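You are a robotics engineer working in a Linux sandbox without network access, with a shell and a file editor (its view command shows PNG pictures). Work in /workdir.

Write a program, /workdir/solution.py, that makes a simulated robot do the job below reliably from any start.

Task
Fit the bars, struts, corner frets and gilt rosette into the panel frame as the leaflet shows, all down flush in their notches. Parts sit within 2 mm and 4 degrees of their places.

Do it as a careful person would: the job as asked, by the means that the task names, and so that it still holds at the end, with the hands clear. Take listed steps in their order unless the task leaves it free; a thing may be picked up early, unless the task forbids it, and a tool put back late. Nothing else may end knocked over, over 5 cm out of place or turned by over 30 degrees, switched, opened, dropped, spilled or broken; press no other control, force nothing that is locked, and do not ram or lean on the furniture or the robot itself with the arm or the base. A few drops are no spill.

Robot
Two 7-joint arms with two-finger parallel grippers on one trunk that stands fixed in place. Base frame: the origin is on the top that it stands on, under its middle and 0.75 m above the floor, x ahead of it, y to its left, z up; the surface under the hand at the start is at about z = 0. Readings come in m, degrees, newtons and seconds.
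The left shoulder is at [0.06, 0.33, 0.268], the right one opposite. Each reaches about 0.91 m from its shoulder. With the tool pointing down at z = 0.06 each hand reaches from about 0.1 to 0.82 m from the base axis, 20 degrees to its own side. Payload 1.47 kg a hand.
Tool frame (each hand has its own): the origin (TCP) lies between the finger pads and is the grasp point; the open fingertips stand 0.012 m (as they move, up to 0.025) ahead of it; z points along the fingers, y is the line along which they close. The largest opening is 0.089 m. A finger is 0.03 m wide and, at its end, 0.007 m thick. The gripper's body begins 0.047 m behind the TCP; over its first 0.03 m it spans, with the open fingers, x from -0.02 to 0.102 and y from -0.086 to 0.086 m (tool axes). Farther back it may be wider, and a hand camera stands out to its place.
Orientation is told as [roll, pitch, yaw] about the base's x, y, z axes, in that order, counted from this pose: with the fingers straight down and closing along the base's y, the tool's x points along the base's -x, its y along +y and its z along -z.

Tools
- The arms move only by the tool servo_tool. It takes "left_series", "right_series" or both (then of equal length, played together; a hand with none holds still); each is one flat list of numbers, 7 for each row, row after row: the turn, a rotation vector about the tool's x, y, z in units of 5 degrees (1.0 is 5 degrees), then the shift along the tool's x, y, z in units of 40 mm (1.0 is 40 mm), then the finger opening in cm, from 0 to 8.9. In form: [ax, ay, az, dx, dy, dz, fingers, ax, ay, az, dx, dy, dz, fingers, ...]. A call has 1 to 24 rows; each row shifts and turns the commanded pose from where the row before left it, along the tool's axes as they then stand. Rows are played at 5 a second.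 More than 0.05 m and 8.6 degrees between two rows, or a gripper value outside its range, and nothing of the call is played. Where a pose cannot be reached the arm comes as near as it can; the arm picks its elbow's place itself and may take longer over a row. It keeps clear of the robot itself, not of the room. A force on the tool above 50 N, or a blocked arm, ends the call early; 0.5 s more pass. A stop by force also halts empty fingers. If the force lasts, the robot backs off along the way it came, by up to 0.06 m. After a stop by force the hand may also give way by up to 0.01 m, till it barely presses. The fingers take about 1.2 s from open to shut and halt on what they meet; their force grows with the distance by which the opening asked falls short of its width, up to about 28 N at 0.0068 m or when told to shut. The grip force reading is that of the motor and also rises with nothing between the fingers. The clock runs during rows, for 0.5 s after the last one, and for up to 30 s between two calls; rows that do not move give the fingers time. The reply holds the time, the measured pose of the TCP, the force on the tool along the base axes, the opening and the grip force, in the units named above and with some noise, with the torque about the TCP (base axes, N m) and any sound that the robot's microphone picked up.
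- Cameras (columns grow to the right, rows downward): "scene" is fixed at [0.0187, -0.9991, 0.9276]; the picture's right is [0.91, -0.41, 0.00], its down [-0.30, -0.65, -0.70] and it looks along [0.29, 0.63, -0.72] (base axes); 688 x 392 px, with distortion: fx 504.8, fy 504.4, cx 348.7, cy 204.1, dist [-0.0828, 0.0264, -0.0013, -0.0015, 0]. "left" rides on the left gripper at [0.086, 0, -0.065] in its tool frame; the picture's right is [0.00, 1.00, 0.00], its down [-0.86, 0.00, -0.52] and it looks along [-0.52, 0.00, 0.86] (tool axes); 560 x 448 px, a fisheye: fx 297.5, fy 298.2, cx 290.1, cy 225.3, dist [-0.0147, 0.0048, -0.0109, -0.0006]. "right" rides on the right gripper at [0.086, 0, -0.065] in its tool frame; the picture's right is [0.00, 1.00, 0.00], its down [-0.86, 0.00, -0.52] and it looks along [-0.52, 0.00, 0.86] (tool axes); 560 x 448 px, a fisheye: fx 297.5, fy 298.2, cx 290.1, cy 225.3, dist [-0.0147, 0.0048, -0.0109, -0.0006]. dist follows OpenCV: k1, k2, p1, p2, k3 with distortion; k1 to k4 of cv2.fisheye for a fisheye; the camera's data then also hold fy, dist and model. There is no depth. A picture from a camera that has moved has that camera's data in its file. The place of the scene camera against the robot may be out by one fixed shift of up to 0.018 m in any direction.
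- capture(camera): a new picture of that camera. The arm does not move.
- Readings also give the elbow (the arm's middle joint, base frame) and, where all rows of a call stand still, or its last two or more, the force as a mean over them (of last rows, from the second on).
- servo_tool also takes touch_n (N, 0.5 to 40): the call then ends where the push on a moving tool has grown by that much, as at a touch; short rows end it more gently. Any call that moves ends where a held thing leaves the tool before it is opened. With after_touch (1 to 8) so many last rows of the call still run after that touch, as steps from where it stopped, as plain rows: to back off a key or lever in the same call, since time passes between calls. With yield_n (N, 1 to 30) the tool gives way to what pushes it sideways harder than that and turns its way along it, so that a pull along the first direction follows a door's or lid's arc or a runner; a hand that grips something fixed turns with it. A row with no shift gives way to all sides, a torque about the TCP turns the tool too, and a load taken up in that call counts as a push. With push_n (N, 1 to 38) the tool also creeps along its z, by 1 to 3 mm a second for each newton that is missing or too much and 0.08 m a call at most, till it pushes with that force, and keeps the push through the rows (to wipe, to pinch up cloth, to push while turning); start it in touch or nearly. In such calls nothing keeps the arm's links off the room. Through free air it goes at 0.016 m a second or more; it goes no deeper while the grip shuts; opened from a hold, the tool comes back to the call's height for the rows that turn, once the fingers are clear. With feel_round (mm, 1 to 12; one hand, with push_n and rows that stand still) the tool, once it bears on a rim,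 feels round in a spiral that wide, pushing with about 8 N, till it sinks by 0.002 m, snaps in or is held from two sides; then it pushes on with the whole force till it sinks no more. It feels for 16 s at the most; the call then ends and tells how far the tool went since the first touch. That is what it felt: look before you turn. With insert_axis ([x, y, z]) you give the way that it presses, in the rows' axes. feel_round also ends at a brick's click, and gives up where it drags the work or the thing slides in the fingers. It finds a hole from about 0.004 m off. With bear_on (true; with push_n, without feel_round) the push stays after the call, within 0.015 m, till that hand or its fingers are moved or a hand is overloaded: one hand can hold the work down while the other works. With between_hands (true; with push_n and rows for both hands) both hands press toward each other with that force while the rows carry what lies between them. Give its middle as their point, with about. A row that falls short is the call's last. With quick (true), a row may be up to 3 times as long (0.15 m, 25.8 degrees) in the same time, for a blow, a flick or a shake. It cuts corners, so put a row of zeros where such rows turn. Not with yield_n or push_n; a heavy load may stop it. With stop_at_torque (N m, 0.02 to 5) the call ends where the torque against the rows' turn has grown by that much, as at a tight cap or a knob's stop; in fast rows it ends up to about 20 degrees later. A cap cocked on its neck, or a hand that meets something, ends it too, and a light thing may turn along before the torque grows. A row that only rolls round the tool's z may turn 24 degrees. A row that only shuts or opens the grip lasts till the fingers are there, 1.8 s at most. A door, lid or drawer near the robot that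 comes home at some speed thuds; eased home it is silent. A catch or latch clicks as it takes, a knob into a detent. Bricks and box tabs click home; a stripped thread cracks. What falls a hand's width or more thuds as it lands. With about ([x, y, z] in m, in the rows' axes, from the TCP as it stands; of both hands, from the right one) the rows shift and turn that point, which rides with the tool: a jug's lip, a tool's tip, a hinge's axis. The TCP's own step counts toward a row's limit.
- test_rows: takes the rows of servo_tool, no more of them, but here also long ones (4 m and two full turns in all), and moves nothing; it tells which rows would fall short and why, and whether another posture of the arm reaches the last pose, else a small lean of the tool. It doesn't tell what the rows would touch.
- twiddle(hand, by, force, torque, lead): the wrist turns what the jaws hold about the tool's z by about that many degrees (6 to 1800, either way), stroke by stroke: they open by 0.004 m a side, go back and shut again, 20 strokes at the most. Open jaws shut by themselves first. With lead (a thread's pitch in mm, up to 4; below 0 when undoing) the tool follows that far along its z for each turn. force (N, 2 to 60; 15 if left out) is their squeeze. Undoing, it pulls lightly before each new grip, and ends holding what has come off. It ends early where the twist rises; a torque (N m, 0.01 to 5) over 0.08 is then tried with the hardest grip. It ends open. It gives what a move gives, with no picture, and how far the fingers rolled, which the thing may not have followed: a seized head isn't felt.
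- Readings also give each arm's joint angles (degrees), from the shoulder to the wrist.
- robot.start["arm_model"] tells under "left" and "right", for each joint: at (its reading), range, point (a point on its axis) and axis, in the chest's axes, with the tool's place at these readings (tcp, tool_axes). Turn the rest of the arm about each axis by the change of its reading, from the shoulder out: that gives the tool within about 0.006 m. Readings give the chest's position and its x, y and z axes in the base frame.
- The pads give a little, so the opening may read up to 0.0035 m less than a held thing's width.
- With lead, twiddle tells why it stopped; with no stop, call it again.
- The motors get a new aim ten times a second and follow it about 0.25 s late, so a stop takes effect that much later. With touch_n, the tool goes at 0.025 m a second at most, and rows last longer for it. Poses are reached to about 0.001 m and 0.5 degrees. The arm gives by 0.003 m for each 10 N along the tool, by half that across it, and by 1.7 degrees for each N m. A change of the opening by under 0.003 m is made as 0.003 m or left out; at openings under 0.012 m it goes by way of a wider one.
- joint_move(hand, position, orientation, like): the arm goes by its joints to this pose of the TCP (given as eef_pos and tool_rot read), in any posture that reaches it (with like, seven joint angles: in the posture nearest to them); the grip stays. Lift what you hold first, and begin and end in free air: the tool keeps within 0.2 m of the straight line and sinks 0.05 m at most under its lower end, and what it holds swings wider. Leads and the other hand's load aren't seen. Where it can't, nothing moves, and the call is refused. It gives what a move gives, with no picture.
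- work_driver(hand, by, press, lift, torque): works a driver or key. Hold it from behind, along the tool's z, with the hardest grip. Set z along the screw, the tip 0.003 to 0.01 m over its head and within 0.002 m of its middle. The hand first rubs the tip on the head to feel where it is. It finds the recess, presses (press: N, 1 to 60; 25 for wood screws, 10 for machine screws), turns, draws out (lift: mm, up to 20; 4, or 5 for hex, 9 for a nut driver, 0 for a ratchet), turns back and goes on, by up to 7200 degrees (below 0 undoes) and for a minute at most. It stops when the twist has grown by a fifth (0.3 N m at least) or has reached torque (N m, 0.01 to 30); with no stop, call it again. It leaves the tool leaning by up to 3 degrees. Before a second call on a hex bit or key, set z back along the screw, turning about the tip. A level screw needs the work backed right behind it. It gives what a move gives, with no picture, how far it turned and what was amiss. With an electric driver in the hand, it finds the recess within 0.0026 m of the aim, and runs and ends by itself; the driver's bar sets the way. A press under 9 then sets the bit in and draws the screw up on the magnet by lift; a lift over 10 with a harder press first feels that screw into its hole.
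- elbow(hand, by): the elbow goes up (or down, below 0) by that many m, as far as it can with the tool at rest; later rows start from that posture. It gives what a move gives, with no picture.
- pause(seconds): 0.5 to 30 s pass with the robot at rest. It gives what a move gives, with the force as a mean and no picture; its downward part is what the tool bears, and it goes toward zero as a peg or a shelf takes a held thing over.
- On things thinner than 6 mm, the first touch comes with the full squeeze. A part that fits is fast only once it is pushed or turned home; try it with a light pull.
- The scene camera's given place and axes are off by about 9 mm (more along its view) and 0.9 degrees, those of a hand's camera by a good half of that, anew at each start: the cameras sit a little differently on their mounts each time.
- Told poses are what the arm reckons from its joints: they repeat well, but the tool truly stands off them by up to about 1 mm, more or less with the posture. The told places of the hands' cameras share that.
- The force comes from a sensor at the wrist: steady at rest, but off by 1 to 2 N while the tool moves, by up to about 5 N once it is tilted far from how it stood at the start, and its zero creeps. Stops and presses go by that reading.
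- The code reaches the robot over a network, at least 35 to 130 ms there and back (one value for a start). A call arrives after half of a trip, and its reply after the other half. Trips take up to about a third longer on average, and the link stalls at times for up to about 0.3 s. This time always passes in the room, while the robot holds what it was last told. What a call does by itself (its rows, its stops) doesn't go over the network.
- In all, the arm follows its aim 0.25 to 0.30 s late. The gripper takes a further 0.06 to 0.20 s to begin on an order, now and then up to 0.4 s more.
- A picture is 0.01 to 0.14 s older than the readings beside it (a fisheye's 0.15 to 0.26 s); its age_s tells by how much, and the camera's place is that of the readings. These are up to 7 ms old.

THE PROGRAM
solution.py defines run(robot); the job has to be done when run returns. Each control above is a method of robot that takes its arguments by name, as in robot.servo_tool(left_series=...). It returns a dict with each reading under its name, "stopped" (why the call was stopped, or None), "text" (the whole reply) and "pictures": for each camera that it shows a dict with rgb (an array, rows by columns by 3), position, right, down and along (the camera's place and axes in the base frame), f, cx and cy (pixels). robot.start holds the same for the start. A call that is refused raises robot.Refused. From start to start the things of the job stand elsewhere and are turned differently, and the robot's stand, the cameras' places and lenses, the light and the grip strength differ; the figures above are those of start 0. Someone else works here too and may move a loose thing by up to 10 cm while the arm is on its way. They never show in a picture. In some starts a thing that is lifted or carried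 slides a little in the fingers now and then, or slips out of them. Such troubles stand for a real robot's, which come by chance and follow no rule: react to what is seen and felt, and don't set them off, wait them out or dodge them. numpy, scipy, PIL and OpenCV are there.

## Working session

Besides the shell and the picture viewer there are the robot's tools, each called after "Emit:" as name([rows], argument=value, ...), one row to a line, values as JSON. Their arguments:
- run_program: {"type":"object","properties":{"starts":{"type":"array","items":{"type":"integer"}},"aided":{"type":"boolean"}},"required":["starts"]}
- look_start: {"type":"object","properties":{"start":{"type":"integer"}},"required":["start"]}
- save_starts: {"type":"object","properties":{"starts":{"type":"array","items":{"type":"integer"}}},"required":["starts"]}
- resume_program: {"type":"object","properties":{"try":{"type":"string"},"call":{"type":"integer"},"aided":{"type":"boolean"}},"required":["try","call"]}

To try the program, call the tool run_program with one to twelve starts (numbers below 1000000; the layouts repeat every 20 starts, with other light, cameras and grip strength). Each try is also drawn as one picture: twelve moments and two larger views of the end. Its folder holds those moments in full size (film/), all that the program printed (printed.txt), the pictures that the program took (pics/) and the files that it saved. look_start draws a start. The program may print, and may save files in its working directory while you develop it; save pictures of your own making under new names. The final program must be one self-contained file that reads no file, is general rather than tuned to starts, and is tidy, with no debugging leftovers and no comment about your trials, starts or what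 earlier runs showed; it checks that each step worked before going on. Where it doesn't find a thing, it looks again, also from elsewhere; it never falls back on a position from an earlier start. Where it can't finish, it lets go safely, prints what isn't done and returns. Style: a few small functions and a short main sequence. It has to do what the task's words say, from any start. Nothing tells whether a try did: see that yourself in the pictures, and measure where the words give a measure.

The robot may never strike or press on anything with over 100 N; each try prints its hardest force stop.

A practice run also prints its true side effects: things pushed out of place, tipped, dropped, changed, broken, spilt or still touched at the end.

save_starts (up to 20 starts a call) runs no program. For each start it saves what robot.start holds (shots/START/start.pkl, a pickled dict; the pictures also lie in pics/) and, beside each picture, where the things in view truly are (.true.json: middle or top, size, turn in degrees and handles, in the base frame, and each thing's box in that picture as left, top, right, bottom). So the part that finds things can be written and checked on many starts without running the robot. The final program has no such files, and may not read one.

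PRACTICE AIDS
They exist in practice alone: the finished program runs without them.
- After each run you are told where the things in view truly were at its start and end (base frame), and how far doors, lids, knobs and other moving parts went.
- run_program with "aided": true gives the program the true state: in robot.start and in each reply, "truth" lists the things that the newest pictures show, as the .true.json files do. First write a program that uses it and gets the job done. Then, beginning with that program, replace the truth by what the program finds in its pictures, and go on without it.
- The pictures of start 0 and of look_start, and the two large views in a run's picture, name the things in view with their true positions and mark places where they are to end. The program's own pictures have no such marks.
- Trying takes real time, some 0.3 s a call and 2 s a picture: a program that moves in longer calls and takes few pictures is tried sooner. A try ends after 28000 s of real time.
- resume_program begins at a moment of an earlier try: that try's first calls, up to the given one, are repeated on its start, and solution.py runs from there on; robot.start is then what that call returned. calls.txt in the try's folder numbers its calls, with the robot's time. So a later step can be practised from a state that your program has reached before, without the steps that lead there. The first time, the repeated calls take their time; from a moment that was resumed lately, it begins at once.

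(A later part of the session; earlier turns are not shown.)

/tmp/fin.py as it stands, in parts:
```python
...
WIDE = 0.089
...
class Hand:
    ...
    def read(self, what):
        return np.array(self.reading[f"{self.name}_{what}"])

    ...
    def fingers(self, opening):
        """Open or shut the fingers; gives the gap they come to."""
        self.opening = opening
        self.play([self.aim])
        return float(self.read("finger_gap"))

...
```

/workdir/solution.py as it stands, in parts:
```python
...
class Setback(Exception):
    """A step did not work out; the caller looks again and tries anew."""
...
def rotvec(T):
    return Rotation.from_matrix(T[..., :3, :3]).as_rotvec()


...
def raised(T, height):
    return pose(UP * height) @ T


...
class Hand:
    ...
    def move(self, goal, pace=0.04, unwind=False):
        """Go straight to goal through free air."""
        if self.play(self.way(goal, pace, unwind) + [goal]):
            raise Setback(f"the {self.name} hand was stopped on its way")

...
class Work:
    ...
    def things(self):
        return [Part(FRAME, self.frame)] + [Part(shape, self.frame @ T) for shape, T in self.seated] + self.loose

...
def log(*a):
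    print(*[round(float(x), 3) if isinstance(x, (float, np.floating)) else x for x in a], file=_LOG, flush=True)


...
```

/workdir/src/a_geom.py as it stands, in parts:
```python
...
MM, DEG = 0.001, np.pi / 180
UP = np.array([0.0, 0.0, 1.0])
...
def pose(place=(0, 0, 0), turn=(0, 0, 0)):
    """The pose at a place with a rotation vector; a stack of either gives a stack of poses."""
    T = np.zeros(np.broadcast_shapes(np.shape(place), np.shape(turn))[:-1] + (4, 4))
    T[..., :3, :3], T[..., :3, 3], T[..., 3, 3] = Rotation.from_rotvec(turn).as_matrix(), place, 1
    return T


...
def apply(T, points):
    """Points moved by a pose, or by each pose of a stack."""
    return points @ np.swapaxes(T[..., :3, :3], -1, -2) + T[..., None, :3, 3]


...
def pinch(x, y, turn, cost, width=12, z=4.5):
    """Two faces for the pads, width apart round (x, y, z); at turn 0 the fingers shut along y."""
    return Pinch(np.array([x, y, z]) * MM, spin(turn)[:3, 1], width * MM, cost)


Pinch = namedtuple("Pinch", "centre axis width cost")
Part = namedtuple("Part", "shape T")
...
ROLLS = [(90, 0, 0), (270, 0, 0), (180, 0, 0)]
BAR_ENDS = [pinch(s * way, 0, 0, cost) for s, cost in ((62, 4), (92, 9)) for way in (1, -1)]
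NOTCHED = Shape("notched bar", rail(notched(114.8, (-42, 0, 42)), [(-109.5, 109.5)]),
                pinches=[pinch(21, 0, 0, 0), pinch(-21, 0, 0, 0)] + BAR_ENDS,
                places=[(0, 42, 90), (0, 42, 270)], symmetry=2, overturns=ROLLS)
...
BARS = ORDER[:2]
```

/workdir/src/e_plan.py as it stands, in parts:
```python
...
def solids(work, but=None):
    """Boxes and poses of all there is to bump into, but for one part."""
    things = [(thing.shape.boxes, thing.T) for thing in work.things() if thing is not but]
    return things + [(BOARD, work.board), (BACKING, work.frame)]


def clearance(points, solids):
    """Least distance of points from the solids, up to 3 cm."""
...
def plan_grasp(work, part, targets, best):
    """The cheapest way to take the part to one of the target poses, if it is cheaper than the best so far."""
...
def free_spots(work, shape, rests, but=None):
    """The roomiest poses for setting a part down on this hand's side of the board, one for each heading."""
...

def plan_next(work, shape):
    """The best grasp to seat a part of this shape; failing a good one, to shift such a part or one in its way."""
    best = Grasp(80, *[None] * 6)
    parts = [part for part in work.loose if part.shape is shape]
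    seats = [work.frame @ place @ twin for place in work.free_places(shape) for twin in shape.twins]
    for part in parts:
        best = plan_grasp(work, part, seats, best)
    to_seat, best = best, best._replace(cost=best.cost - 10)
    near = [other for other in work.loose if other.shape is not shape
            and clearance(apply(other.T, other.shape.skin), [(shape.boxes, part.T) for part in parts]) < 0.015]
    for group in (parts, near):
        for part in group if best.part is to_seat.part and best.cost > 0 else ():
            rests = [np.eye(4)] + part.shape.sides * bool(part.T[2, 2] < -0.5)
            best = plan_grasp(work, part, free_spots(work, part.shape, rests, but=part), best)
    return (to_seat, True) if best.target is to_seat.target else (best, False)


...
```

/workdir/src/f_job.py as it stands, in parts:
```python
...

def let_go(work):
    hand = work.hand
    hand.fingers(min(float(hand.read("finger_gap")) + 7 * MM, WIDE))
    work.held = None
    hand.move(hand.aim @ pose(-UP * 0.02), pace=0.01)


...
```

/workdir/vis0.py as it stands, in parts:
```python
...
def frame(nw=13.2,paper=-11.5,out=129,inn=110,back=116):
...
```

```bash
cd /workdir && python3 - <<'EOF'
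def sub(f,a,b):
    s=open(f).read(); assert s.count(a)==1,(f,a,s.count(a)); open(f,'w').write(s.replace(a,b))
sub('src/a_geom.py','''BAR_ENDS = [pinch(s * way, 0, 0, cost) for s, cost in ((62, 4), (92, 9)) for way in (1, -1)]
''','''BAR_ENDS = [pinch(s * way, 0, 0, cost) for s, cost in ((62, 4), (92, 9)) for way in (1, -1)]
BAR_ENDS += [Pinch(np.array([s * MM, 0, 0]), UP, 18 * MM, abs(s) / 12) for s in (21, -21, 64, -64, 92, -92)]
''')
sub('src/e_plan.py','''def plan_next(work, shape):
''','''def brinks(work, bar):
    """Poses on the end of the board from which an overturned bar rolls off, a quarter turn nearer to upright."""
    side, others = work.hand.side, solids(work, bar)[:-2]
    poses = [work.board @ pose((x, 0.393 * side, z), (roll * side * DEG, 0, 0)) @ twin
             for x in (0, -0.04, 0.04) for roll, z in ((90, -0.007), (180, -0.004)) for twin in bar.shape.twins]
    return [T for T in poses if clearance(apply(T, bar.shape.skin), others) > 0.02]


def resting_places(work, part):
    """Where to set a part down for a better grasp; overturned ones get upright by quarter turns."""
    if part.shape in BARS and part.T[2, 2] < 0.5:
        return brinks(work, part)
    return free_spots(work, part.shape, [np.eye(4)] + part.shape.sides * bool(part.T[2, 2] < -0.5), but=part)


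def plan_next(work, shape):
''')
sub('src/e_plan.py','''            rests = [np.eye(4)] + part.shape.sides * bool(part.T[2, 2] < -0.5)
            best = plan_grasp(work, part, free_spots(work, part.shape, rests, but=part), best)
''','''            best = plan_grasp(work, part, resting_places(work, part), best)
''')
sub('src/f_job.py','''def let_go(work):
    hand = work.hand
    hand.fingers(min(float(hand.read("finger_gap")) + 7 * MM, WIDE))
''','''def let_go(work, spare):
    hand = work.hand
    hand.fingers(min(float(hand.read("finger_gap")) + spare, WIDE))
''')
sub('src/f_job.py','''    let_go(work)
    work.loose.append(Part(shape, target))
''','''    rolls_off = shape in BARS and target[2, 2] < 0.5
    let_go(work, 25 * MM if rolls_off else 7 * MM)
    work.loose.append(Part(shape, target))
    work.surveyed &= not rolls_off
''')
sub('src/f_job.py','''    let_go(work)
    flush =''','''    let_go(work, 7 * MM)
    flush =''')
EOF
sh mk.sh; sed -n 25,70p runs/021_start5/calls.txt | paste - - - -
```

```text
1166 solution.py
25 48.2 s servo_tool	26 49.1 s servo_tool	27 52.7 s servo_tool	28 53.7 s servo_tool
29 55.5 s servo_tool	30 58.6 s servo_tool	31 61.8 s servo_tool	32 62.8 s servo_tool
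33 64.4 s servo_tool	34 65.4 s servo_tool	35 67.9 s servo_tool	36 68.9 s servo_tool
37 70.4 s servo_tool	38 71.4 s servo_tool	39 73.0 s servo_tool	40 74.0 s servo_tool
41 76.6 s servo_tool	42 77.6 s servo_tool	43 79.1 s servo_tool	44 83.2 s joint_move
45 86.8 s joint_move	46 87.8 s servo_tool	47 88.8 s servo_tool	48 93.1 s joint_move
49 99.1 s joint_move	50 100.1 s servo_tool	51 101.0 s servo_tool	52 104.0 s joint_move
53 107.1 s joint_move	54 108.1 s servo_tool	55 109.0 s servo_tool	
```

Emit:
resume_program(try="021_start5", call=43)

```text
start 5: the program ran to its end; ended at 930 s after 511 calls; force stops 0; side effects: none; picture: runs/024_start5/film.png
truly, at the start (base frame, m): notched bar middle [0.398, 0.209, 0.021], turned 0.0 degrees; notched bar middle [0.398, 0.309, 0.021], turned 1.0 degrees; bridging bar middle [0.388, 0.259, 0.021], turned -1.0 degrees; bridging bar middle [0.408, 0.359, 0.021], turned 0.0 degrees; short strut middle [0.493, -0.156, 0.021], turned 2.0 degrees; short strut middle [0.465, -0.282, 0.021], turned -7.0 degrees; short strut middle [0.493, -0.256, 0.021], turned 2.0 degrees; short strut middle [0.46, -0.342, 0.021], turned -103.0 degrees; corner fret middle [0.312, -0.149, 0.021], turned 57.0 degrees; corner fret middle [0.388, -0.246, 0.021], turned 180.0 degrees; corner fret middle [0.37, -0.344, 0.021], turned -160.0 degrees; corner fret middle [0.238, -0.223, 0.021], turned -127.0 degrees; gilt rosette middle [0.256, -0.332, 0.028], turned 165.0 degrees; panel frame middle [0.388, 0.024, 0.023], turned -90.0 degrees; green work board middle [0.388, 0.024, 0.006], turned -90.0 degrees; lattice panel leaflet middle [0.672, -0.005, 0.133], turned -90.0 degrees
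truly, at the end (base frame, m): notched bar middle [0.346, 0.026, 0.025], turned -90.0 degrees; notched bar middle [0.43, 0.025, 0.025], turned 90.0 degrees; bridging bar middle [0.388, 0.067, 0.025], turned 0.0 degrees; bridging bar middle [0.388, -0.017, 0.025], turned 180.0 degrees; short strut middle [0.388, 0.104, 0.025], turned 90.0 degrees; short strut middle [0.309, 0.025, 0.025], turned 0.0 degrees; short strut middle [0.467, 0.025, 0.025], turned 0.0 degrees; short strut middle [0.388, -0.054, 0.025], turned -90.0 degrees; corner fret middle [0.294, 0.119, 0.025], turned 91.0 degrees; corner fret middle [0.294, -0.069, 0.025], turned 180.0 degrees; corner fret middle [0.482, -0.069, 0.025], turned -90.0 degrees; corner fret middle [0.482, 0.119, 0.025], turned -1.0 degrees; gilt rosette middle [0.388, 0.026, 0.032], turned 180.0 degrees; paper cup middle [0.29, -0.52, 0.075], turned -105.0 degrees; sip flap middle [0.388, -0.538, 0.018], turned to 0.0 degrees (shut 0.0, open 184.0); cup lid middle [0.415, -0.545, 0.009], turned -105.0 degrees
truly, parts that move: sip flap turns from 0 (shut) to 184 (open) degrees: 0 at the start, 0 to 0 on the way, 0 at the end
Looking again: the left hand finds no strut to take.
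Not fitted: nothing
```

```bash
cd /workdir && grep -E "found|=====|set down|SETBACK|^pick" runs/024_start5/log.txt | sed 's/  */ /g' | cut -c1-190 | head -70; grep -A3 "^set down" runs/024_start5/log.txt | cut -c1-140 | head -12
```

```text
 found notched bar [338.17 325.15 17.61] [ 0. -0.99 -0.11] 0.672
 found bridging bar [408.35 374.39 17.09] [-0. 1. 0.08] 0.712
 found bridging bar [388.31 259.08 21. ] [-0. -0. 1.] 0.631
 found notched bar [393.27 208.68 21. ] [-0. 0. 1.] 0.654
===== notched bar seat cost 0.447 width 0.012 open 0.024 lift 0.0 tips [-21. 0. -5.] [ 0. 0. -1.] at [393.27 208.68 21. ] [-0. 0. 1.] t 134.8
pick notched bar moved [ 0.15 -0.13 -0. ] [ 0. -0. -0.06] 0.702 236 [(0.66, 32), (0.71, 204)]
===== notched bar SHIFT cost 25.337 width 0.018 open 0.03 lift 0.0 tips [21. 0. 0.] [-0. 1. 0.] at [338.17 325.15 17.61] [ 0. -0.99 -0.11] t 197.7
pick notched bar moved [ 0.03 -0.17 0.17] [-0. -0.1 -0.17] 0.757 254 [(0.71, 55), (0.77, 199)]
set down [-0.1 -0.41 -0.36]
 found bridging bar [408.2 374.04 17.37] [-0. 1. 0.07] 0.696
 found notched bar [349.03 425.53 9. ] [ 0. -0. 1.] 0.653
 found bridging bar [388.18 258.84 21. ] [-0. 0. 1.] 0.647
===== notched bar seat cost 17.987 width 0.012 open 0.024 lift 0.0 tips [-21. 0. 4.5] [-0. 0. -1.] at [349.03 425.53 9. ] [ 0. -0. 1.] t 276.1
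pick notched bar moved [ 1.34 -0.02 -0. ] [-0. -0. 0.] 0.685 255 [(0.64, 32), (0.69, 223)]
===== bridging bar seat cost 0.543 width 0.012 open 0.024 lift 0.0 tips [-15. 0. -5.] [ 0. 0. -1.] at [388.18 258.84 21. ] [-0. 0. 1.] t 326.7
pick bridging bar moved [ 0.6 -0.7 0. ] [ 0. 0. -0.19] 0.739 235 [(0.58, 16), (0.75, 219)]
===== bridging bar SHIFT cost 25.016 width 0.018 open 0.03 lift 0.0 tips [-21. 0. 0.] [ 0. -1. 0.] at [408.2 374.04 17.37] [-0. 1. 0.07] t 363.7
pick bridging bar moved [ 0.25 -0.56 0.69] [-0.86 -0.2 -0. ] 0.72 251 [(0.64, 53), (0.74, 198)]
set down [-0.08 0.12 0.28]
 found bridging bar [349.48 427.02 9. ] [ 0. -0. 1.] 0.662
===== bridging bar seat cost 21.57 width 0.012 open 0.024 lift 0.0 tips [15. 0. 4.5] [-0. 0. -1.] at [349.48 427.02 9. ] [ 0. -0. 1.] t 440.1
pick bridging bar moved [ 1.12 -0.01 0. ] [-0. 0. -0.14] 0.723 196 [(0.75, 12), (0.72, 184)]
SETBACK the left hand finds no strut to take 82.3
 found strut [ 493.64 -169.6 17.24] [ 0.01 1. -0.03] 0.71
 found strut [ 460.2 -341.06 21. ] [0. 0. 1.] 0.689
 found corner fret [ 379.33 -324.12 21. ] [0. 0. 1.] 0.756
 found strut [ 464.98 -280.98 21. ] [-0. -0. 1.] 0.686
 found corner fret [ 402.99 -230.43 21. ] [-0. -0. 1.] 0.668
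 found strut [ 493.13 -255.13 21. ] [0. 0. 1.] 0.706
 found corner fret [ 235.54 -201.31 21. ] [ 0. -0. 1.] 0.775
 found rosette [ 256.61 -331. 21. ] [ 0. -0. 1.] 0.695
 found corner fret [ 317.13 -168.85 21. ] [-0. -0. 1.] 0.714
===== strut seat cost 0.274 width 0.012 open 0.024 lift 0.0 tips [-0. 0. -5.] [-0. 0. -1.] at [ 460.2 -341.06 21. ] [0. 0. 1.] t 535.0
pick strut moved [ 0.38 -0.2 0. ] [-0. 0. -0.09] 0.828 78 [(0.83, 12), (0.83, 66)]
===== strut seat cost 5.99 width 0.012 open 0.02 lift 0.0 tips [0. 0. 4.5] [-0. -0. -1.] at [ 493.13 -255.13 21. ] [0. 0. 1.] t 579.4
pick strut moved [-0.07 0.31 0. ] [-0. 0. 0.13] 0.799 79 [(0.75, 12), (0.81, 67)]
===== strut seat cost 0.341 width 0.012 open 0.024 lift 0.0 tips [ 0. 0. -5.] [ 0. 0. -1.] at [ 464.98 -280.98 21. ] [-0. -0. 1.] t 609.9
pick strut moved [0.37 0.05 0. ] [0. 0. 0.03] 0.78 77 [(0.75, 12), (0.79, 65)]
===== strut SHIFT cost 47.608 width 0.072 open 0.084 lift 0.004 tips [ 0. 9.55 -3.81] [-0. -0.53 -0.85] at [ 493.64 -169.6 17.24] [ 0.01 1. -0.03] t 643.7
pick strut moved [0.17 0.8 0.88] [-0.69 0.62 0.26] 0.691 104 [(0.73, 20), (0.68, 84)]
set down [0.4 0.24 3.88]
===== strut seat cost 0.404 width 0.012 open 0.024 lift 0.0 tips [ 0. -0. -5.] [ 0. -0. -1.] at [ 467.86 -196.34 21. ] [0. 0. 1.] t 666.6
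pick strut moved [0.07 0.77 0. ] [-0. 0. 0.89] 0.829 88 [(0.74, 12), (0.84, 76)]
===== corner fret seat cost 6.003 width 0.012 open 0.024 lift 0.005 tips [ 0. 23.5 4.5] [ 0. 0. -1.] at [ 317.13 -168.85 21. ] [-0. -0. 1.] t 696.2
pick corner fret moved [-0.14 -0.22 -0. ] [0. 0. 0.07] 0.79 95 [(0.74, 47), (0.84, 48)]
===== corner fret seat cost 6.153 width 0.012 open 0.024 lift 0.005 tips [ 0. 23.5 4.5] [-0. 0. -1.] at [ 402.99 -230.43 21. ] [-0. -0. 1.] t 742.9
pick corner fret moved [0.27 0.22 0. ] [-0. -0. 0.04] 0.734 94 [(0.71, 46), (0.76, 48)]
===== corner fret seat cost 6.781 width 0.012 open 0.024 lift 0.005 tips [23.5 0. 4.5] [-0. 0. -1.] at [ 379.33 -324.12 21. ] [0. 0. 1.] t 779.8
pick corner fret moved [-0.16 0.16 -0. ] [-0. 0. -0.05] 0.799 93 [(0.84, 45), (0.76, 48)]
===== corner fret seat cost 7.671 width 0.012 open 0.024 lift 0.005 tips [ 0. 23.5 4.5] [ 0. 0. -1.] at [ 235.54 -201.31 21. ] [ 0. -0. 1.] t 818.9
pick corner fret moved [ 0.25 -0.13 -0. ] [0. 0. 0.1] 0.766 84 [(0.8, 44), (0.73, 40)]
===== rosette seat cost 5.793 width 0.037 open 0.049 lift 0.0 tips [ 5.8 -5.8 10.1] [ 0.15 -0.15 -0.98] at [ 256.61 -331. 21. ] [ 0. -0. 1.] t 860.9
pick rosette moved [-0.42 -0.38 -0. ] [ 0. -0. 0.08] 0.706 150 [(0.72, 75), (0.69, 75)]
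set down [-0.1  -0.41 -0.36]
   play 1 {} [326.7 416.5  43. ] err [0. 0. 0.] [0. 0. 0.] F [-0.3  0.3 -0.6] [-0.05 -0.04  0.02] 0.0432 224.7 q [-41 -13  27 166  15  26 15
   play 3 {} [327.3 416.2  63. ] err [ 0.63 -0.44  0.  ] [ 0.1 -0.   0. ] F [ 0.3  0.1 -0.2] [-0.01  0.04  0.  ] 0.0432 225.9 q [-40 -19  26
   play 6 {} [326.9 416.4 145. ] err [ 0.02 -0.09  0.7 ] [ 0.07 -0.    0.  ] F [ 0.   0.4 -0.4] [-0.06  0.    0.  ] 0.0432 227.7 q [-39 -34 
--
set down [-0.08  0.12  0.28]
   play 1 {} [328.  416.3  43.5] err [ 0.6 -0.5 -0.2] [0. 0. 0.] F [0.2 0.3 0. ] [-0.04  0.03  0.01] 0.0432 389.9 q [-16 -12  -1 166   0  26
   play 3 {} [328.  416.3  63.5] err [ 0.2  -0.32 -0.1 ] [0. 0. 0.] F [ 0.4  0.1 -0.2] [-0.01  0.06  0.01] 0.0432 391.1 q [-16 -17  -1 166  
   play 6 {} [327.4 416.3 144. ] err [-0.47 -0.21 -0.3 ] [0. 0. 0.] F [0.2 0.1 0. ] [-0.01  0.03  0.01] 0.0432 392.9 q [-17 -31   0 160   0 
--
set down [0.4  0.24 3.88]
   play 1 {} [ 451.9 -186.8   35.8] err [ 0.   0.  -0.1] [ 0.  0. -0.] F [ 0.3 -0.5 -0.6] [0.05 0.02 0.04] 0.0796 665.4 q [ 26   9  -1 145 -
```

```bash
cd /workdir && for f in runs/01[236]_*/log.txt runs/023_*/log.txt; do grep -H -B2 "SETBACK.*stopped on its way" $f | grep "stopped in\|stopped" | grep play | sed 's/  */ /g; s/ err.*q \[[^]]*\]//; s/runs.//; s/.log.txt//' | cut -c1-200; done; for s in 016_start89 023_start100; do grep -B4 "SETBACK.*stopped on its way" runs/$s/log.txt | sed 's/  */ /g' | cut -c1-100; done
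```

```text
016_start81- play 13 {} [426.8 66.9 75.4] ez 0.546 stopped in row 9 (left hand): the held thing left the tool; the commanded pose is now the ["left joints allow a turn about the tool's z of: [190.0, -
016_start89- play 8 {} [403.4 51.4 74.3] ez 0.549 stopped in row 6 (left hand): the held thing left the tool; the commanded pose is now the ["left joints allow a turn about the tool's z of: [220.0, -1
016_start90- play 3 {} [419.7 159.1 76.1] ez 0.559 stopped in row 3 (left hand): the held thing left the tool; the commanded pose is now the ["left joints allow a turn about the tool's z of: [200.0, -
016_start91- play 14 {} [444.4 53.1 85.1] ez 0.541 stopped in row 10 (left hand): the held thing left the tool; the commanded pose is now the ["left joints allow a turn about the tool's z of: [180.0, 
016_start91- play 3 {} [402.3 258.6 75. ] ez 0.565 stopped in row 3 (left hand): the held thing left the tool; the commanded pose is now the ["left joints allow a turn about the tool's z of: [190.0, -
023_start100- play 3 {} [369.1 109. 74.2] ez 0.562 stopped in row 3 (left hand): the held thing left the tool; the commanded pose is now the ["left joints allow a turn about the tool's z of: [210.0, -
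 play 8 {'touch_n': 5} [403.7 209.2 41.1] err [0.3 0.53 0.1 ] [-0.1 -0.2 -0.08] F [0.5 0.3 0.1] [-0.
 play 1 {} [403.7 209.2 41. ] err [ 0.24 0.43 -0.02] [-0.08 -0.16 -0.06] F [0.3 0.2 0.6] [-0.01 -0.0
 play 3 {} [403.5 208.9 75.5] err [-0. 0.06 0.28] [-0.07 -0.13 -0.05] F [ 0.3 0.2 -0.3] [-0.03 0.04 
 play 8 {} [403.4 51.4 74.3] err [ 0.62 35.21 -0.7 ] [0.2 0.2 0.09] F [0.4 0.1 0.2] [-0.01 0.05 0.02
SETBACK the left hand was stopped on its way 242.0
 play 2 {} [369. 109.3 71.2] err [-0.46 0.46 0.2 ] [ 0. -0. -0.29] F [-0.1 -0.2 -0.1] [ 0.02 -0.02 0
 play 8 {'touch_n': 5} [369.5 108.7 40.4] err [ 0.04 -0.14 -0.6 ] [ 0. -0. -0.29] F [-0.2 -0.3 -0.3]
 play 1 {} [369.5 108.6 40.5] err [ 0.04 -0.22 -0.4 ] [ 0. -0. 0.06] F [ 0. -0.4 -0.1] [ 0.05 -0.02 
 play 3 {} [369.1 109. 74.2] err [-0.37 0.22 -0.3 ] [-0.1 -0. 0.05] F [ 0.1 -0.3 -0.4] [0.04 0.01 0.
SETBACK the left hand was stopped on its way 80.3
```

```bash
cd /workdir && cp solution.py good_024.py && cat > exp9.txt <<'EOF'


# ---- staged drops (test only)
_carry, _DROPS = carry, {}
def carry(work, target):
    hand, (shape, held) = work.hand, work.held
    rng = _DROPS.setdefault('rng', np.random.default_rng(int(abs(work.frame[0, 3]) * 1e7) % 100000))
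    key = (shape.name, len(work.seated))
    to_frame = norm((target - work.frame)[:2, 3]) < 0.15
    if to_frame and key not in _DROPS:
        _DROPS[key] = 1
        if rng.random() < (P_BAR if shape in BARS else P_SMALL):
            height = max(apply(T, thing.skin)[:, 2].max() for thing, T in work.things()) + 0.012
            T = hand.aim @ held
            hand.move(raised(T, height - apply(T, shape.skin)[:, 2].min()) @ inv(held), pace=0.03)
            way = hand.way(raised(target, height - apply(target, shape.skin)[:, 2].min()) @ inv(held), 0.01, True)
            k = rng.uniform(0.15, 1.0)
            hand.move(way[int(k * (len(way) - 1))], 0.03, True)
            log('===== DROP', shape.name, round(k, 2), (inv(work.frame) @ hand.aim @ held)[:3, 3] * 1e3, rotvec(inv(work.frame) @ hand.aim @ held) / DEG)
            hand.fingers(hand.read('finger_gap') + 0.008)
            hand.fingers(0.0) if False else None
            work.held = None
            raise Setback('staged drop')
    return _carry(work, target)
P_BAR, P_SMALL = 1.0, 0.35
EOF
cat good_024.py exp9.txt > solution.py
```

```text
(no output)
```

Emit:
run_program(starts=[5,9,15,16,17,4], aided=true)

```text
start 5: the program ran to its end; ended at 1285 s after 753 calls; force stops 0; side effects: none; picture: runs/025_start5/film.png
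truly, at the start (base frame, m): notched bar middle [0.398, 0.209, 0.021], turned 0.0 degrees; notched bar middle [0.398, 0.309, 0.021], turned 1.0 degrees; bridging bar middle [0.388, 0.259, 0.021], turned -1.0 degrees; bridging bar middle [0.408, 0.359, 0.021], turned 0.0 degrees; short strut middle [0.493, -0.156, 0.021], turned 2.0 degrees; short strut middle [0.465, -0.282, 0.021], turned -7.0 degrees; short strut middle [0.493, -0.256, 0.021], turned 2.0 degrees; short strut middle [0.46, -0.342, 0.021], turned -103.0 degrees; corner fret middle [0.312, -0.149, 0.021], turned 57.0 degrees; corner fret middle [0.388, -0.246, 0.021], turned 180.0 degrees; corner fret middle [0.37, -0.344, 0.021], turned -160.0 degrees; corner fret middle [0.238, -0.223, 0.021], turned -127.0 degrees; gilt rosette middle [0.256, -0.332, 0.028], turned 165.0 degrees; panel frame middle [0.388, 0.024, 0.023], turned -90.0 degrees; green work board middle [0.388, 0.024, 0.006], turned -90.0 degrees; lattice panel leaflet middle [0.672, -0.005, 0.133], turned -90.0 degrees
truly, at the end (base frame, m): notched bar middle [0.43, 0.025, 0.025], turned -90.0 degrees; notched bar middle [0.346, 0.025, 0.025], turned -90.0 degrees; bridging bar middle [0.388, 0.067, 0.025], turned 0.0 degrees; bridging bar middle [0.388, -0.017, 0.025], turned 0.0 degrees; short strut middle [0.486, -0.071, 0.036], turned 2.0 degrees; short strut middle [0.309, 0.025, 0.025], turned 0.0 degrees; short strut middle [0.466, 0.025, 0.025], turned 0.0 degrees; short strut middle [0.388, -0.055, 0.025], turned -90.0 degrees; corner fret middle [0.312, -0.149, 0.021], turned 57.0 degrees; corner fret middle [0.388, -0.246, 0.021], turned 180.0 degrees; corner fret middle [0.37, -0.344, 0.021], turned -160.0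 degrees; corner fret middle [0.238, -0.223, 0.021], turned -127.0 degrees; gilt rosette middle [0.256, -0.332, 0.028], turned 165.0 degrees; paper cup middle [0.29, -0.52, 0.075], turned -105.0 degrees; sip flap middle [0.388, -0.538, 0.018], turned to 0.0 degrees (shut 0.0, open 184.0); cup lid middle [0.415, -0.545, 0.009], turned -105.0 degrees
truly, parts that move: sip flap turns from 0 (shut) to 184 (open) degrees: 0 at the start, 0 to 0 on the way, 0 at the end
Looking again: staged drop.
Looking again: staged drop.
Looking again: staged drop.
Looking again: staged drop.
Looking again: the left hand finds no strut to take.
Looking again: staged drop.
Looking again: staged drop.
Looking again: the right hand finds no strut to take.
Looking again: the left hand finds no strut to take.
Looking again: the right hand finds no strut to take.
Looking again: the left hand finds no strut to take.
Looking again: the right hand finds no strut to take.
Looking again: the left hand finds no strut to take.
Looking again: the right hand finds no strut to take.
Looking again: the left hand finds no strut to take.
Not fitted: strut, corner fret, corner fret, corner fret, corner fret, rosette

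start 9: the program ran to its end; ended at 1661 s after 905 calls; force stops 0; side effects: none; picture: runs/025_start9/film.png
truly, at the start (base frame, m): notched bar middle [0.398, 0.159, 0.021], turned 0.0 degrees; notched bar middle [0.398, 0.259, 0.021], turned 1.0 degrees; bridging bar middle [0.388, 0.209, 0.021], turned -1.0 degrees; bridging bar middle [0.408, 0.309, 0.021], turned 0.0 degrees; short strut middle [0.493, -0.206, 0.021], turned 2.0 degrees; short strut middle [0.493, -0.256, 0.021], turned -2.0 degrees; short strut middle [0.426, -0.336, 0.021], turned -140.0 degrees; short strut middle [0.489, -0.387, 0.021], turned -89.0 degrees; corner fret middle [0.382, -0.18, 0.021], turned -87.0 degrees; corner fret middle [0.396, -0.262, 0.021], turned -147.0 degrees; corner fret middle [0.428, -0.417, 0.021], turned 172.0 degrees; corner fret middle [0.318, -0.216, 0.021], turned 90.0 degrees; gilt rosette middle [0.225, -0.329, 0.028], turned 73.0 degrees; panel frame middle [0.388, -0.026, 0.023], turned -90.0 degrees; green work board middle [0.388, -0.026, 0.006], turned -90.0 degrees; paper cup middle [0.29, -0.57, 0.075], turned -105.0 degrees
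truly, at the end (base frame, m): notched bar middle [0.431, -0.025, 0.025], turned -90.0 degrees; notched bar middle [0.347, -0.025, 0.025], turned 90.0 degrees; bridging bar middle [0.389, 0.017, 0.025], turned 0.0 degrees; bridging bar middle [0.389, -0.067, 0.025], turned 0.0 degrees; short strut middle [0.468, -0.026, 0.025], turned 0.0 degrees; short strut middle [0.31, -0.025, 0.025], turned 0.0 degrees; short strut middle [0.389, 0.054, 0.025], turned -90.0 degrees; short strut middle [0.389, -0.105, 0.025], turned -90.0 degrees; corner fret middle [0.483, -0.12, 0.025], turned -90.0 degrees; corner fret middle [0.295, -0.12, 0.025], turned 180.0 degrees; corner fret middle [0.482, 0.069, 0.025], turned 0.0 degrees; corner fret middle [0.295, 0.068, 0.025], turned 91.0 degrees; gilt rosette middle [0.389, -0.025, 0.032], turned 90.0 degrees; paper cup middle [0.29, -0.57, 0.075], turned -105.0 degrees; sip flap middle [0.388, -0.588, 0.018], turned to 0.0 degrees (shut 0.0, open 184.0); cup lid middle [0.415, -0.595, 0.009], turned -105.0 degrees
truly, parts that move: sip flap turns from 0 (shut) to 184 (open) degrees: 0 at the start, 0 to 0 on the way, 0 at the end
Looking again: staged drop.
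Looking again: the notched bar has slid in the fingers.
Looking again: staged drop.
Looking again: staged drop.
Looking again: staged drop.
Looking again: the left hand finds no strut to take.
Looking again: staged drop.
Looking again: the right hand was stopped on its way.
Looking again: the right hand was stopped on its way.
Not fitted: nothing

start 15: the program ran to its end; ended at 1629 s after 902 calls; force stops 0; side effects: none; picture: runs/025_start15/film.png
truly, at the start (base frame, m): notched bar middle [0.348, 0.209, 0.021], turned 0.0 degrees; notched bar middle [0.348, 0.309, 0.021], turned 1.0 degrees; bridging bar middle [0.338, 0.259, 0.021], turned -1.0 degrees; bridging bar middle [0.358, 0.359, 0.021], turned 0.0 degrees; short strut middle [0.443, -0.156, 0.021], turned 2.0 degrees; short strut middle [0.443, -0.206, 0.021], turned -2.0 degrees; short strut middle [0.443, -0.256, 0.021], turned 2.0 degrees; short strut middle [0.348, -0.25, 0.021], turned 123.0 degrees; corner fret middle [0.184, -0.155, 0.021], turned 115.0 degrees; corner fret middle [0.403, -0.35, 0.021], turned -105.0 degrees; corner fret middle [0.241, -0.355, 0.021], turned -161.0 degrees; corner fret middle [0.321, -0.172, 0.021], turned 67.0 degrees; gilt rosette middle [0.248, -0.266, 0.028], turned -87.0 degrees; panel frame middle [0.338, 0.024, 0.023], turned -90.0 degrees; green work board middle [0.338, 0.024, 0.006], turned -90.0 degrees; lattice panel leaflet middle [0.61, 0.01, 0.133], turned -90.0 degrees
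truly, at the end (base frame, m): notched bar middle [0.38, 0.024, 0.025], turned -90.0 degrees; notched bar middle [0.296, 0.024, 0.025], turned -90.0 degrees; bridging bar middle [0.338, 0.066, 0.025], turned 0.0 degrees; bridging bar middle [0.338, -0.018, 0.025], turned 0.0 degrees; short strut middle [0.418, 0.024, 0.025], turned 0.0 degrees; short strut middle [0.338, -0.055, 0.025], turned 90.0 degrees; short strut middle [0.338, 0.104, 0.025], turned 90.0 degrees; short strut middle [0.259, 0.024, 0.025], turned -180.0 degrees; corner fret middle [0.244, -0.069, 0.025], turned 180.0 degrees; corner fret middle [0.432, -0.07, 0.025], turned -90.0 degrees; corner fret middle [0.433, 0.118, 0.025], turned 0.0 degrees; corner fret middle [0.244, 0.119, 0.025], turned 90.0 degrees; gilt rosette middle [0.339, 0.024, 0.032], turned -90.0 degrees; paper cup middle [0.24, -0.52, 0.075], turned -105.0 degrees; sip flap middle [0.338, -0.538, 0.018], turned to 0.0 degrees (shut 0.0, open 184.0); cup lid middle [0.365, -0.545, 0.009], turned -105.0 degrees
truly, parts that move: sip flap turns from 0 (shut) to 184 (open) degrees: 0 at the start, 0 to 0 on the way, 0 at the end
Looking again: staged drop.
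Looking again: the fingers met something.
Looking again: staged drop.
Looking again: staged drop.
Looking again: staged drop.
Looking again: the left hand finds no strut to take.
Looking again: staged drop.
Looking again: staged drop.
Looking again: the fingers missed the corner fret.
Looking again: the right hand finds no corner fret to take.
Looking again: staged drop.
Looking again: the left hand finds no rosette to take.
Not fitted: nothing

start 16: the program ran to its end; ended at 1988 s after 986 calls; force stops 0; side effects: none; picture: runs/025_start16/film.png
truly, at the start (base frame, m): notched bar middle [0.398, 0.109, 0.021], turned 0.0 degrees; notched bar middle [0.398, 0.209, 0.021], turned 1.0 degrees; bridging bar middle [0.388, 0.159, 0.021], turned -1.0 degrees; bridging bar middle [0.408, 0.259, 0.021], turned 0.0 degrees; short strut middle [0.493, -0.256, 0.021], turned 2.0 degrees; short strut middle [0.493, -0.306, 0.021], turned -2.0 degrees; short strut middle [0.498, -0.338, 0.021], turned -173.0 degrees; short strut middle [0.458, -0.443, 0.021], turned -47.0 degrees; corner fret middle [0.388, -0.266, 0.021], turned -90.0 degrees; corner fret middle [0.388, -0.346, 0.021], turned 180.0 degrees; corner fret middle [0.365, -0.44, 0.021], turned -31.0 degrees; corner fret middle [0.296, -0.238, 0.021], turned -18.0 degrees; gilt rosette middle [0.251, -0.379, 0.028], turned 4.0 degrees; lattice panel leaflet middle [0.666, -0.056, 0.133], turned -91.0 degrees; panel frame middle [0.388, -0.076, 0.023], turned -90.0 degrees; green work board middle [0.388, -0.076, 0.006], turned -90.0 degrees
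truly, at the end (base frame, m): notched bar middle [0.43, -0.076, 0.025], turned -90.0 degrees; notched bar middle [0.346, -0.076, 0.025], turned -90.0 degrees; bridging bar middle [0.388, -0.118, 0.025], turned 180.0 degrees; bridging bar middle [0.388, -0.034, 0.025], turned 0.0 degrees; short strut middle [0.48, -0.17, 0.034], turned -27.0 degrees; short strut middle [0.467, -0.076, 0.025], turned 0.0 degrees; short strut middle [0.388, 0.003, 0.025], turned -90.0 degrees; short strut middle [0.388, -0.155, 0.025], turned -90.0 degrees; corner fret middle [0.388, -0.266, 0.021], turned -90.0 degrees; corner fret middle [0.388, -0.346, 0.021], turned 180.0 degrees; corner fret middle [0.365, -0.44, 0.021], turned -31.0 degrees; corner fret middle [0.296, -0.238, 0.021], turned -18.0 degrees; gilt rosette middle [0.251, -0.379, 0.028], turned 4.0 degrees; paper cup middle [0.29, -0.62, 0.075], turned -105.0 degrees; sip flap middle [0.388, -0.638, 0.018], turned to 0.0 degrees (shut 0.0, open 184.0); cup lid middle [0.415, -0.645, 0.009], turned -105.0 degrees
truly, parts that move: sip flap turns from 0 (shut) to 184 (open) degrees: 0 at the start, 0 to 0 on the way, 0 at the end
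Looking again: staged drop.
Looking again: staged drop.
Looking again: staged drop.
Looking again: the fingers met something.
Looking again: the fingers met something.
Looking again: the fingers met something.
Looking again: the fingers met something.
Looking again: staged drop.
Looking again: the left hand finds no strut to take.
Looking again: staged drop.
Looking again: staged drop.
Looking again: the fingers missed the strut.
Looking again: the right hand finds no strut to take.
Looking again: the left hand finds no strut to take.
Looking again: the right hand finds no strut to take.
Looking again: the left hand finds no strut to take.
Looking again: the right hand finds no strut to take.
Looking again: the left hand finds no strut to take.
Looking again: the right hand finds no strut to take.
Not fitted: strut, corner fret, corner fret, corner fret, corner fret, rosette

start 17: the program ran to its end; ended at 1375 s after 786 calls; force stops 0; side effects: none; picture: runs/025_start17/film.png
truly, at the start (base frame, m): notched bar middle [0.348, 0.159, 0.021], turned 0.0 degrees; notched bar middle [0.348, 0.259, 0.021], turned 1.0 degrees; bridging bar middle [0.338, 0.209, 0.021], turned -1.0 degrees; bridging bar middle [0.358, 0.309, 0.021], turned 0.0 degrees; short strut middle [0.443, -0.206, 0.021], turned 2.0 degrees; short strut middle [0.414, -0.385, 0.021], turned -29.0 degrees; short strut middle [0.485, -0.286, 0.021], turned -25.0 degrees; short strut middle [0.443, -0.356, 0.021], turned -2.0 degrees; corner fret middle [0.338, -0.216, 0.021], turned -90.0 degrees; corner fret middle [0.364, -0.285, 0.021], turned -18.0 degrees; corner fret middle [0.328, -0.363, 0.021], turned -92.0 degrees; corner fret middle [0.199, -0.266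, 0.021], turned 159.0 degrees; gilt rosette middle [0.21, -0.377, 0.028], turned -55.0 degrees; paper cup middle [0.235, -0.69, 0.075], turned -80.0 degrees; paper cup middle [0.24, -0.57, 0.075], turned -105.0 degrees; sip flap middle [0.333, -0.72, 0.018], turned to 0.0 degrees (shut 0.0, open 184.0)
truly, at the end (base frame, m): notched bar middle [0.38, -0.026, 0.025], turned -90.0 degrees; notched bar middle [0.296, -0.026, 0.025], turned -90.0 degrees; bridging bar middle [0.338, 0.016, 0.025], turned 0.0 degrees; bridging bar middle [0.338, -0.068, 0.025], turned 0.0 degrees; short strut middle [0.417, -0.026, 0.025], turned 0.0 degrees; short strut middle [0.259, -0.026, 0.025], turned 0.0 degrees; short strut middle [0.36, -0.12, 0.035], turned -17.0 degrees; short strut middle [0.338, 0.053, 0.025], turned 90.0 degrees; corner fret middle [0.338, -0.216, 0.021], turned -90.0 degrees; corner fret middle [0.364, -0.285, 0.021], turned -18.0 degrees; corner fret middle [0.328, -0.363, 0.021], turned -92.0 degrees; corner fret middle [0.199, -0.266, 0.021], turned 159.0 degrees; gilt rosette middle [0.21, -0.377, 0.028], turned -55.0 degrees; paper cup middle [0.24, -0.57, 0.075], turned -105.0 degrees; sip flap middle [0.338, -0.588, 0.018], turned to 0.0 degrees (shut 0.0, open 184.0); cup lid middle [0.365, -0.595, 0.009], turned -105.0 degrees
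truly, parts that move: sip flap turns from 0 (shut) to 184 (open) degrees: 0 at the start, 0 to 0 on the way, 0 at the end
Looking again: staged drop.
Looking again: staged drop.
Looking again: staged drop.
Looking again: staged drop.
Looking again: the bridging bar does not go in.
Looking again: the left hand finds no strut to take.
Looking again: staged drop.
Looking again: the right hand finds no strut to take.
Looking again: the left hand finds no strut to take.
Looking again: the right hand finds no strut to take.
Looking again: the left hand finds no strut to take.
Looking again: the right hand finds no strut to take.
Looking again: the left hand finds no strut to take.
Looking again: the right hand finds no strut to take.
Looking again: the left hand finds no strut to take.
Not fitted: strut, corner fret, corner fret, corner fret, corner fret, rosette

start 4: the program ran to its end; ended at 1779 s after 1040 calls; force stops 0; side effects: none; picture: runs/025_start4/film.png
truly, at the start (base frame, m): notched bar middle [0.398, 0.159, 0.021], turned 0.0 degrees; notched bar middle [0.398, 0.259, 0.021], turned 1.0 degrees; bridging bar middle [0.388, 0.209, 0.021], turned -1.0 degrees; bridging bar middle [0.408, 0.309, 0.021], turned 0.0 degrees; short strut middle [0.493, -0.206, 0.021], turned 2.0 degrees; short strut middle [0.486, -0.263, 0.021], turned 171.0 degrees; short strut middle [0.533, -0.39, 0.021], turned 144.0 degrees; short strut middle [0.499, -0.323, 0.021], turned -38.0 degrees; corner fret middle [0.221, -0.267, 0.021], turned 179.0 degrees; corner fret middle [0.388, -0.296, 0.021], turned 180.0 degrees; corner fret middle [0.388, -0.371, 0.021], turned 0.0 degrees; corner fret middle [0.376, -0.216, 0.021], turned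 -41.0 degrees; gilt rosette middle [0.267, -0.397, 0.028], turned 137.0 degrees; paper cup middle [0.29, -0.57, 0.075], turned -105.0 degrees; sip flap middle [0.388, -0.588, 0.018], turned to 0.0 degrees (shut 0.0, open 184.0); cup lid middle [0.415, -0.595, 0.009], turned -105.0 degrees
truly, at the end (base frame, m): notched bar middle [0.43, -0.026, 0.025], turned -90.0 degrees; notched bar middle [0.346, -0.026, 0.025], turned -90.0 degrees; bridging bar middle [0.388, -0.068, 0.025], turned 0.0 degrees; bridging bar middle [0.388, 0.016, 0.025], turned 0.0 degrees; short strut middle [0.467, -0.026, 0.025], turned 0.0 degrees; short strut middle [0.309, -0.025, 0.025], turned 180.0 degrees; short strut middle [0.388, 0.053, 0.025], turned 90.0 degrees; short strut middle [0.387, -0.105, 0.025], turned -90.0 degrees; corner fret middle [0.482, 0.068, 0.025], turned 0.0 degrees; corner fret middle [0.293, -0.119, 0.025], turned 180.0 degrees; corner fret middle [0.294, 0.069, 0.025], turned 90.0 degrees; corner fret middle [0.482, -0.12, 0.025], turned -90.0 degrees; gilt rosette middle [0.388, -0.026, 0.032], turned 180.0 degrees; paper cup middle [0.29, -0.57, 0.075], turned -105.0 degrees; sip flap middle [0.388, -0.588, 0.018], turned to 0.0 degrees (shut 0.0, open 184.0); cup lid middle [0.415, -0.595, 0.009], turned -105.0 degrees
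truly, parts that move: sip flap turns from 0 (shut) to 184 (open) degrees: 0 at the start, 0 to 0 on the way, 0 at the end
Looking again: staged drop.
Looking again: staged drop.
Looking again: staged drop.
Looking again: staged drop.
Looking again: the bridging bar does not go in.
Looking again: the bridging bar is not where it was.
Looking again: the left hand finds no strut to take.
Looking again: staged drop.
Looking again: staged drop.
Looking again: staged drop.
Looking again: staged drop.
Looking again: staged drop.
Looking again: the right hand was stopped on its way.
Not fitted: nothing
```

```bash
cd /workdir && cp good_024.py solution.py; for s in 5 16 17; do echo "## $s"; awk '/DROP strut/{n=NR} {a[NR]=$0} END{for(i=n;i<=NR;i++) print a[i]}' runs/025_start$s/log.txt | grep -E "found strut|=====|SETBACK|^pick|shot.*pick" | sed 's/  */ /g' | cut -c1-170 | head -14; done; for s in 9 4; do grep -B3 "SETBACK.*stopped on" runs/025_start$s/log.txt | sed 's/  */ /g; s/\["[a-z]* joints.*//' | cut -c1-260; done
```

```text
## 5
===== DROP strut 0.74 [-38.95 -78.8 48.7 ] [-0.05 -0.01 -1.82]
SETBACK staged drop 714.1
 found strut [486.16 -70.43 35.11] [-0.39 0.92 -0. ] 0.747
 found strut [350.28 -53.13 43.12] [0.01 0.02 1. ] 0.713
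===== strut seat cost 0.201 width 0.012 open 0.024 lift 0.0 tips [-0.05 0. -5. ] [-0.01 0. -1. ] at [350.28 -53.13 43.12] [0.01 0.02 1. ] t 763.9
pick strut moved [-0.15 -0.26 0. ] [ 0. 0. -0.01] 0.752 79 [(0.69, 12), (0.76, 67)]
 shot 127 pick
SETBACK the right hand finds no strut to take 486.2
SETBACK the left hand finds no strut to take 824.5
 found strut [486.26 -70.53 35.22] [-0.39 0.92 -0.01] 0.744
SETBACK the right hand finds no strut to take 892.4
SETBACK the left hand finds no strut to take 957.1
 found strut [485.99 -70.51 35.01] [-0.39 0.92 -0.02] 0.757
SETBACK the right hand finds no strut to take 1020.9
## 16
===== DROP strut 0.21 [ 86.46 -185.55 53.64] [-0.13 -0.06 25.47]
SETBACK staged drop 1269.4
 found strut [ 480.59 -174.17 36.79] [-0.38 0.55 0.74] 0.6
 found strut [ 474.18 -260.32 21. ] [0. 0. 1.] 0.72
 found strut [ 457.63 -442.44 21. ] [-0. -0. 1.] 0.71
===== strut seat cost 1.142 width 0.012 open 0.024 lift 0.0 tips [-0. -0. -5.] [-0. -0. -1.] at [ 474.18 -260.32 21. ] [0. 0. 1.] t 1325.5
pick strut moved [-0.14 -0.9 -0. ] [-0. 0. -0.01] 0.83 79 [(0.87, 12), (0.82, 67)]
 shot 188 pick
===== strut seat cost 6.603 width 0.012 open 0.024 lift 0.0 tips [ 0. -0. -5.] [ 0. -0. -1.] at [ 457.63 -442.44 21. ] [-0. -0. 1.] t 1379.7
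pick strut moved [-0.25 0.12 0. ] [-0. -0. -0.09] 0.774 77 [(0.64, 12), (0.8, 65)]
 shot 192 pick
===== strut seat cost 9.64 width 0.012 open 0.024 lift 0.0 tips [20.91 -0. 2.72] [ 0.45 -0. -0.89] at [ 480.59 -174.17 36.79] [-0.38 0.55 0.74] t 1416.5
pick strut moved [ 0.68 2.69 -1.28] [ 3.57 -1.55 3.96] 0.549 69 [(0.21, 5), (0.57, 64)]
 shot 196 pick
## 17
===== DROP strut 0.57 [ 17.58 -111.32 39.11] [ 0.03 0.1 169.17]
SETBACK staged drop 807.8
 found strut [ 359.61 -119.86 34.35] [ 0.35 -0.93 0.09] 0.782
 found strut [ 413.69 -384.2 21. ] [-0. -0. 1.] 0.711
===== strut seat cost 7.298 width 0.012 open 0.024 lift 0.0 tips [12.5 0. -5. ] [ 0. 0. -1.] at [ 413.69 -384.2 21. ] [-0. -0. 1.] t 861.8
pick strut moved [-0.23 -0.87 0. ] [-0. -0. -0.02] 0.775 78 [(0.81, 12), (0.77, 66)]
 shot 131 pick
SETBACK the right hand finds no strut to take 655.7
 found strut [ 360.32 -119.29 34.29] [ 0.35 -0.93 0.08] 0.759
SETBACK the left hand finds no strut to take 911.2
 found strut [ 359.41 -119.86 34.38] [ 0.35 -0.93 0.09] 0.773
SETBACK the right hand finds no strut to take 971.7
 found strut [ 360.28 -119.31 34.57] [ 0.36 -0.93 0.08] 0.765
SETBACK the left hand finds no strut to take 1032.9
 play 8 {'touch_n': 5} [ 412.8 -260.6 50.4] err [-0.55 -0.17 -0.1 ] [ 0.08 0.05 -0.19] F [ 0.6 -1.1 0.6] [ 0.16 0.11 -0.05] 0.024 1308.4 q [ 5 0 5 151 0 28 -111] ez 0.561 
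 play 1 {} [ 412.8 -260.6 50.5] err [-0.46 -0.15 0.02] [ 0.07 0.04 -0.16] F [ 0.4 -1.1 0.9] [ 0.14 0.1 -0.05] 0.012 1309.6 q [ 5 0 5 151 0 28 -111] ez 0.561 
 play 3 {} [ 413.2 -260.9 93.5] err [ 0.02 -0.42 -0.03] [ 0.06 0.04 -0.13] F [ 0.6 -0.9 0.4] [ 0.13 0.12 -0.05] 0.0 1311.1 q [ 5 -7 5 150 1 37 -112] ez 0.565 stopped in row 3 (right hand): the held thing left the tool; the commanded pose is now the 
SETBACK the right hand was stopped on its way 1311.1
--
 play 1 {} [ 443. -425.3 49.9] err [ 0.92 0.36 -0.03] [0.09 0.07 0.05] F [ 0.9 -1.2 0.6] [ 0.2 0.14 -0.08] 0.012 1443.0 q [ 10 6 -20 144 -19 30 -75] ez 0.554 
 play 3 {} [ 442.7 -425.5 93.5] err [0.47 0.1 0.54] [0.08 0.06 0.04] F [ 0.7 -0.9 0.1] [ 0.12 0.14 -0.07] 0.012 1444.3 q [ 10 -1 -19 143 -19 39 -76] ez 0.562 
 play 12 {} [ 445.9 -359.3 93.2] err [ -5.63 -139.82 0.21] [-5.3 5.16 48.28] F [ 0.9 -1.4 0.2] [ 0.21 0.16 -0.06] 0.0 1445.6 q [ 14 -1 -14 143 -14 40 -49] ez 0.562 stopped in row 4 (right hand): the held thing left the tool; the commanded pose is now the 
SETBACK the right hand was stopped on its way 1445.6
 play 8 {'touch_n': 5} [ 266.7 -397.6 56.4] err [-0.11 -0.46 0.25] [-0. 0.1 0.12] F [ 0. 0.2 -0.5] [-0.04 0.01 0. ] 0.0492 1605.0 q [ -8 -33 -15 178 -14 35 -101] ez 0.54 
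 play 1 {} [ 266.7 -397.6 56.4] err [-0.09 -0.38 0.21] [ 0. -0.02 0.1 ] F [-0.2 0.1 -0.4] [-0.02 0.02 -0.01] 0.0376 1606.2 q [ -8 -33 -15 178 -14 35 -101] ez 0.54 
 play 3 {} [ 267. -397.6 90.7] err [ 0.23 -0.32 0.29] [ 0. -0.01 0.09] F [ 0. 0.3 -0.7] [-0.04 0.03 -0.03] 0.005 1607.6 q [ -7 -43 -14 176 -13 46 -101] ez 0.517 stopped in row 3 (right hand): the held thing left the tool; the commanded pose is now the 
SETBACK the right hand was stopped on its way 1607.6
```

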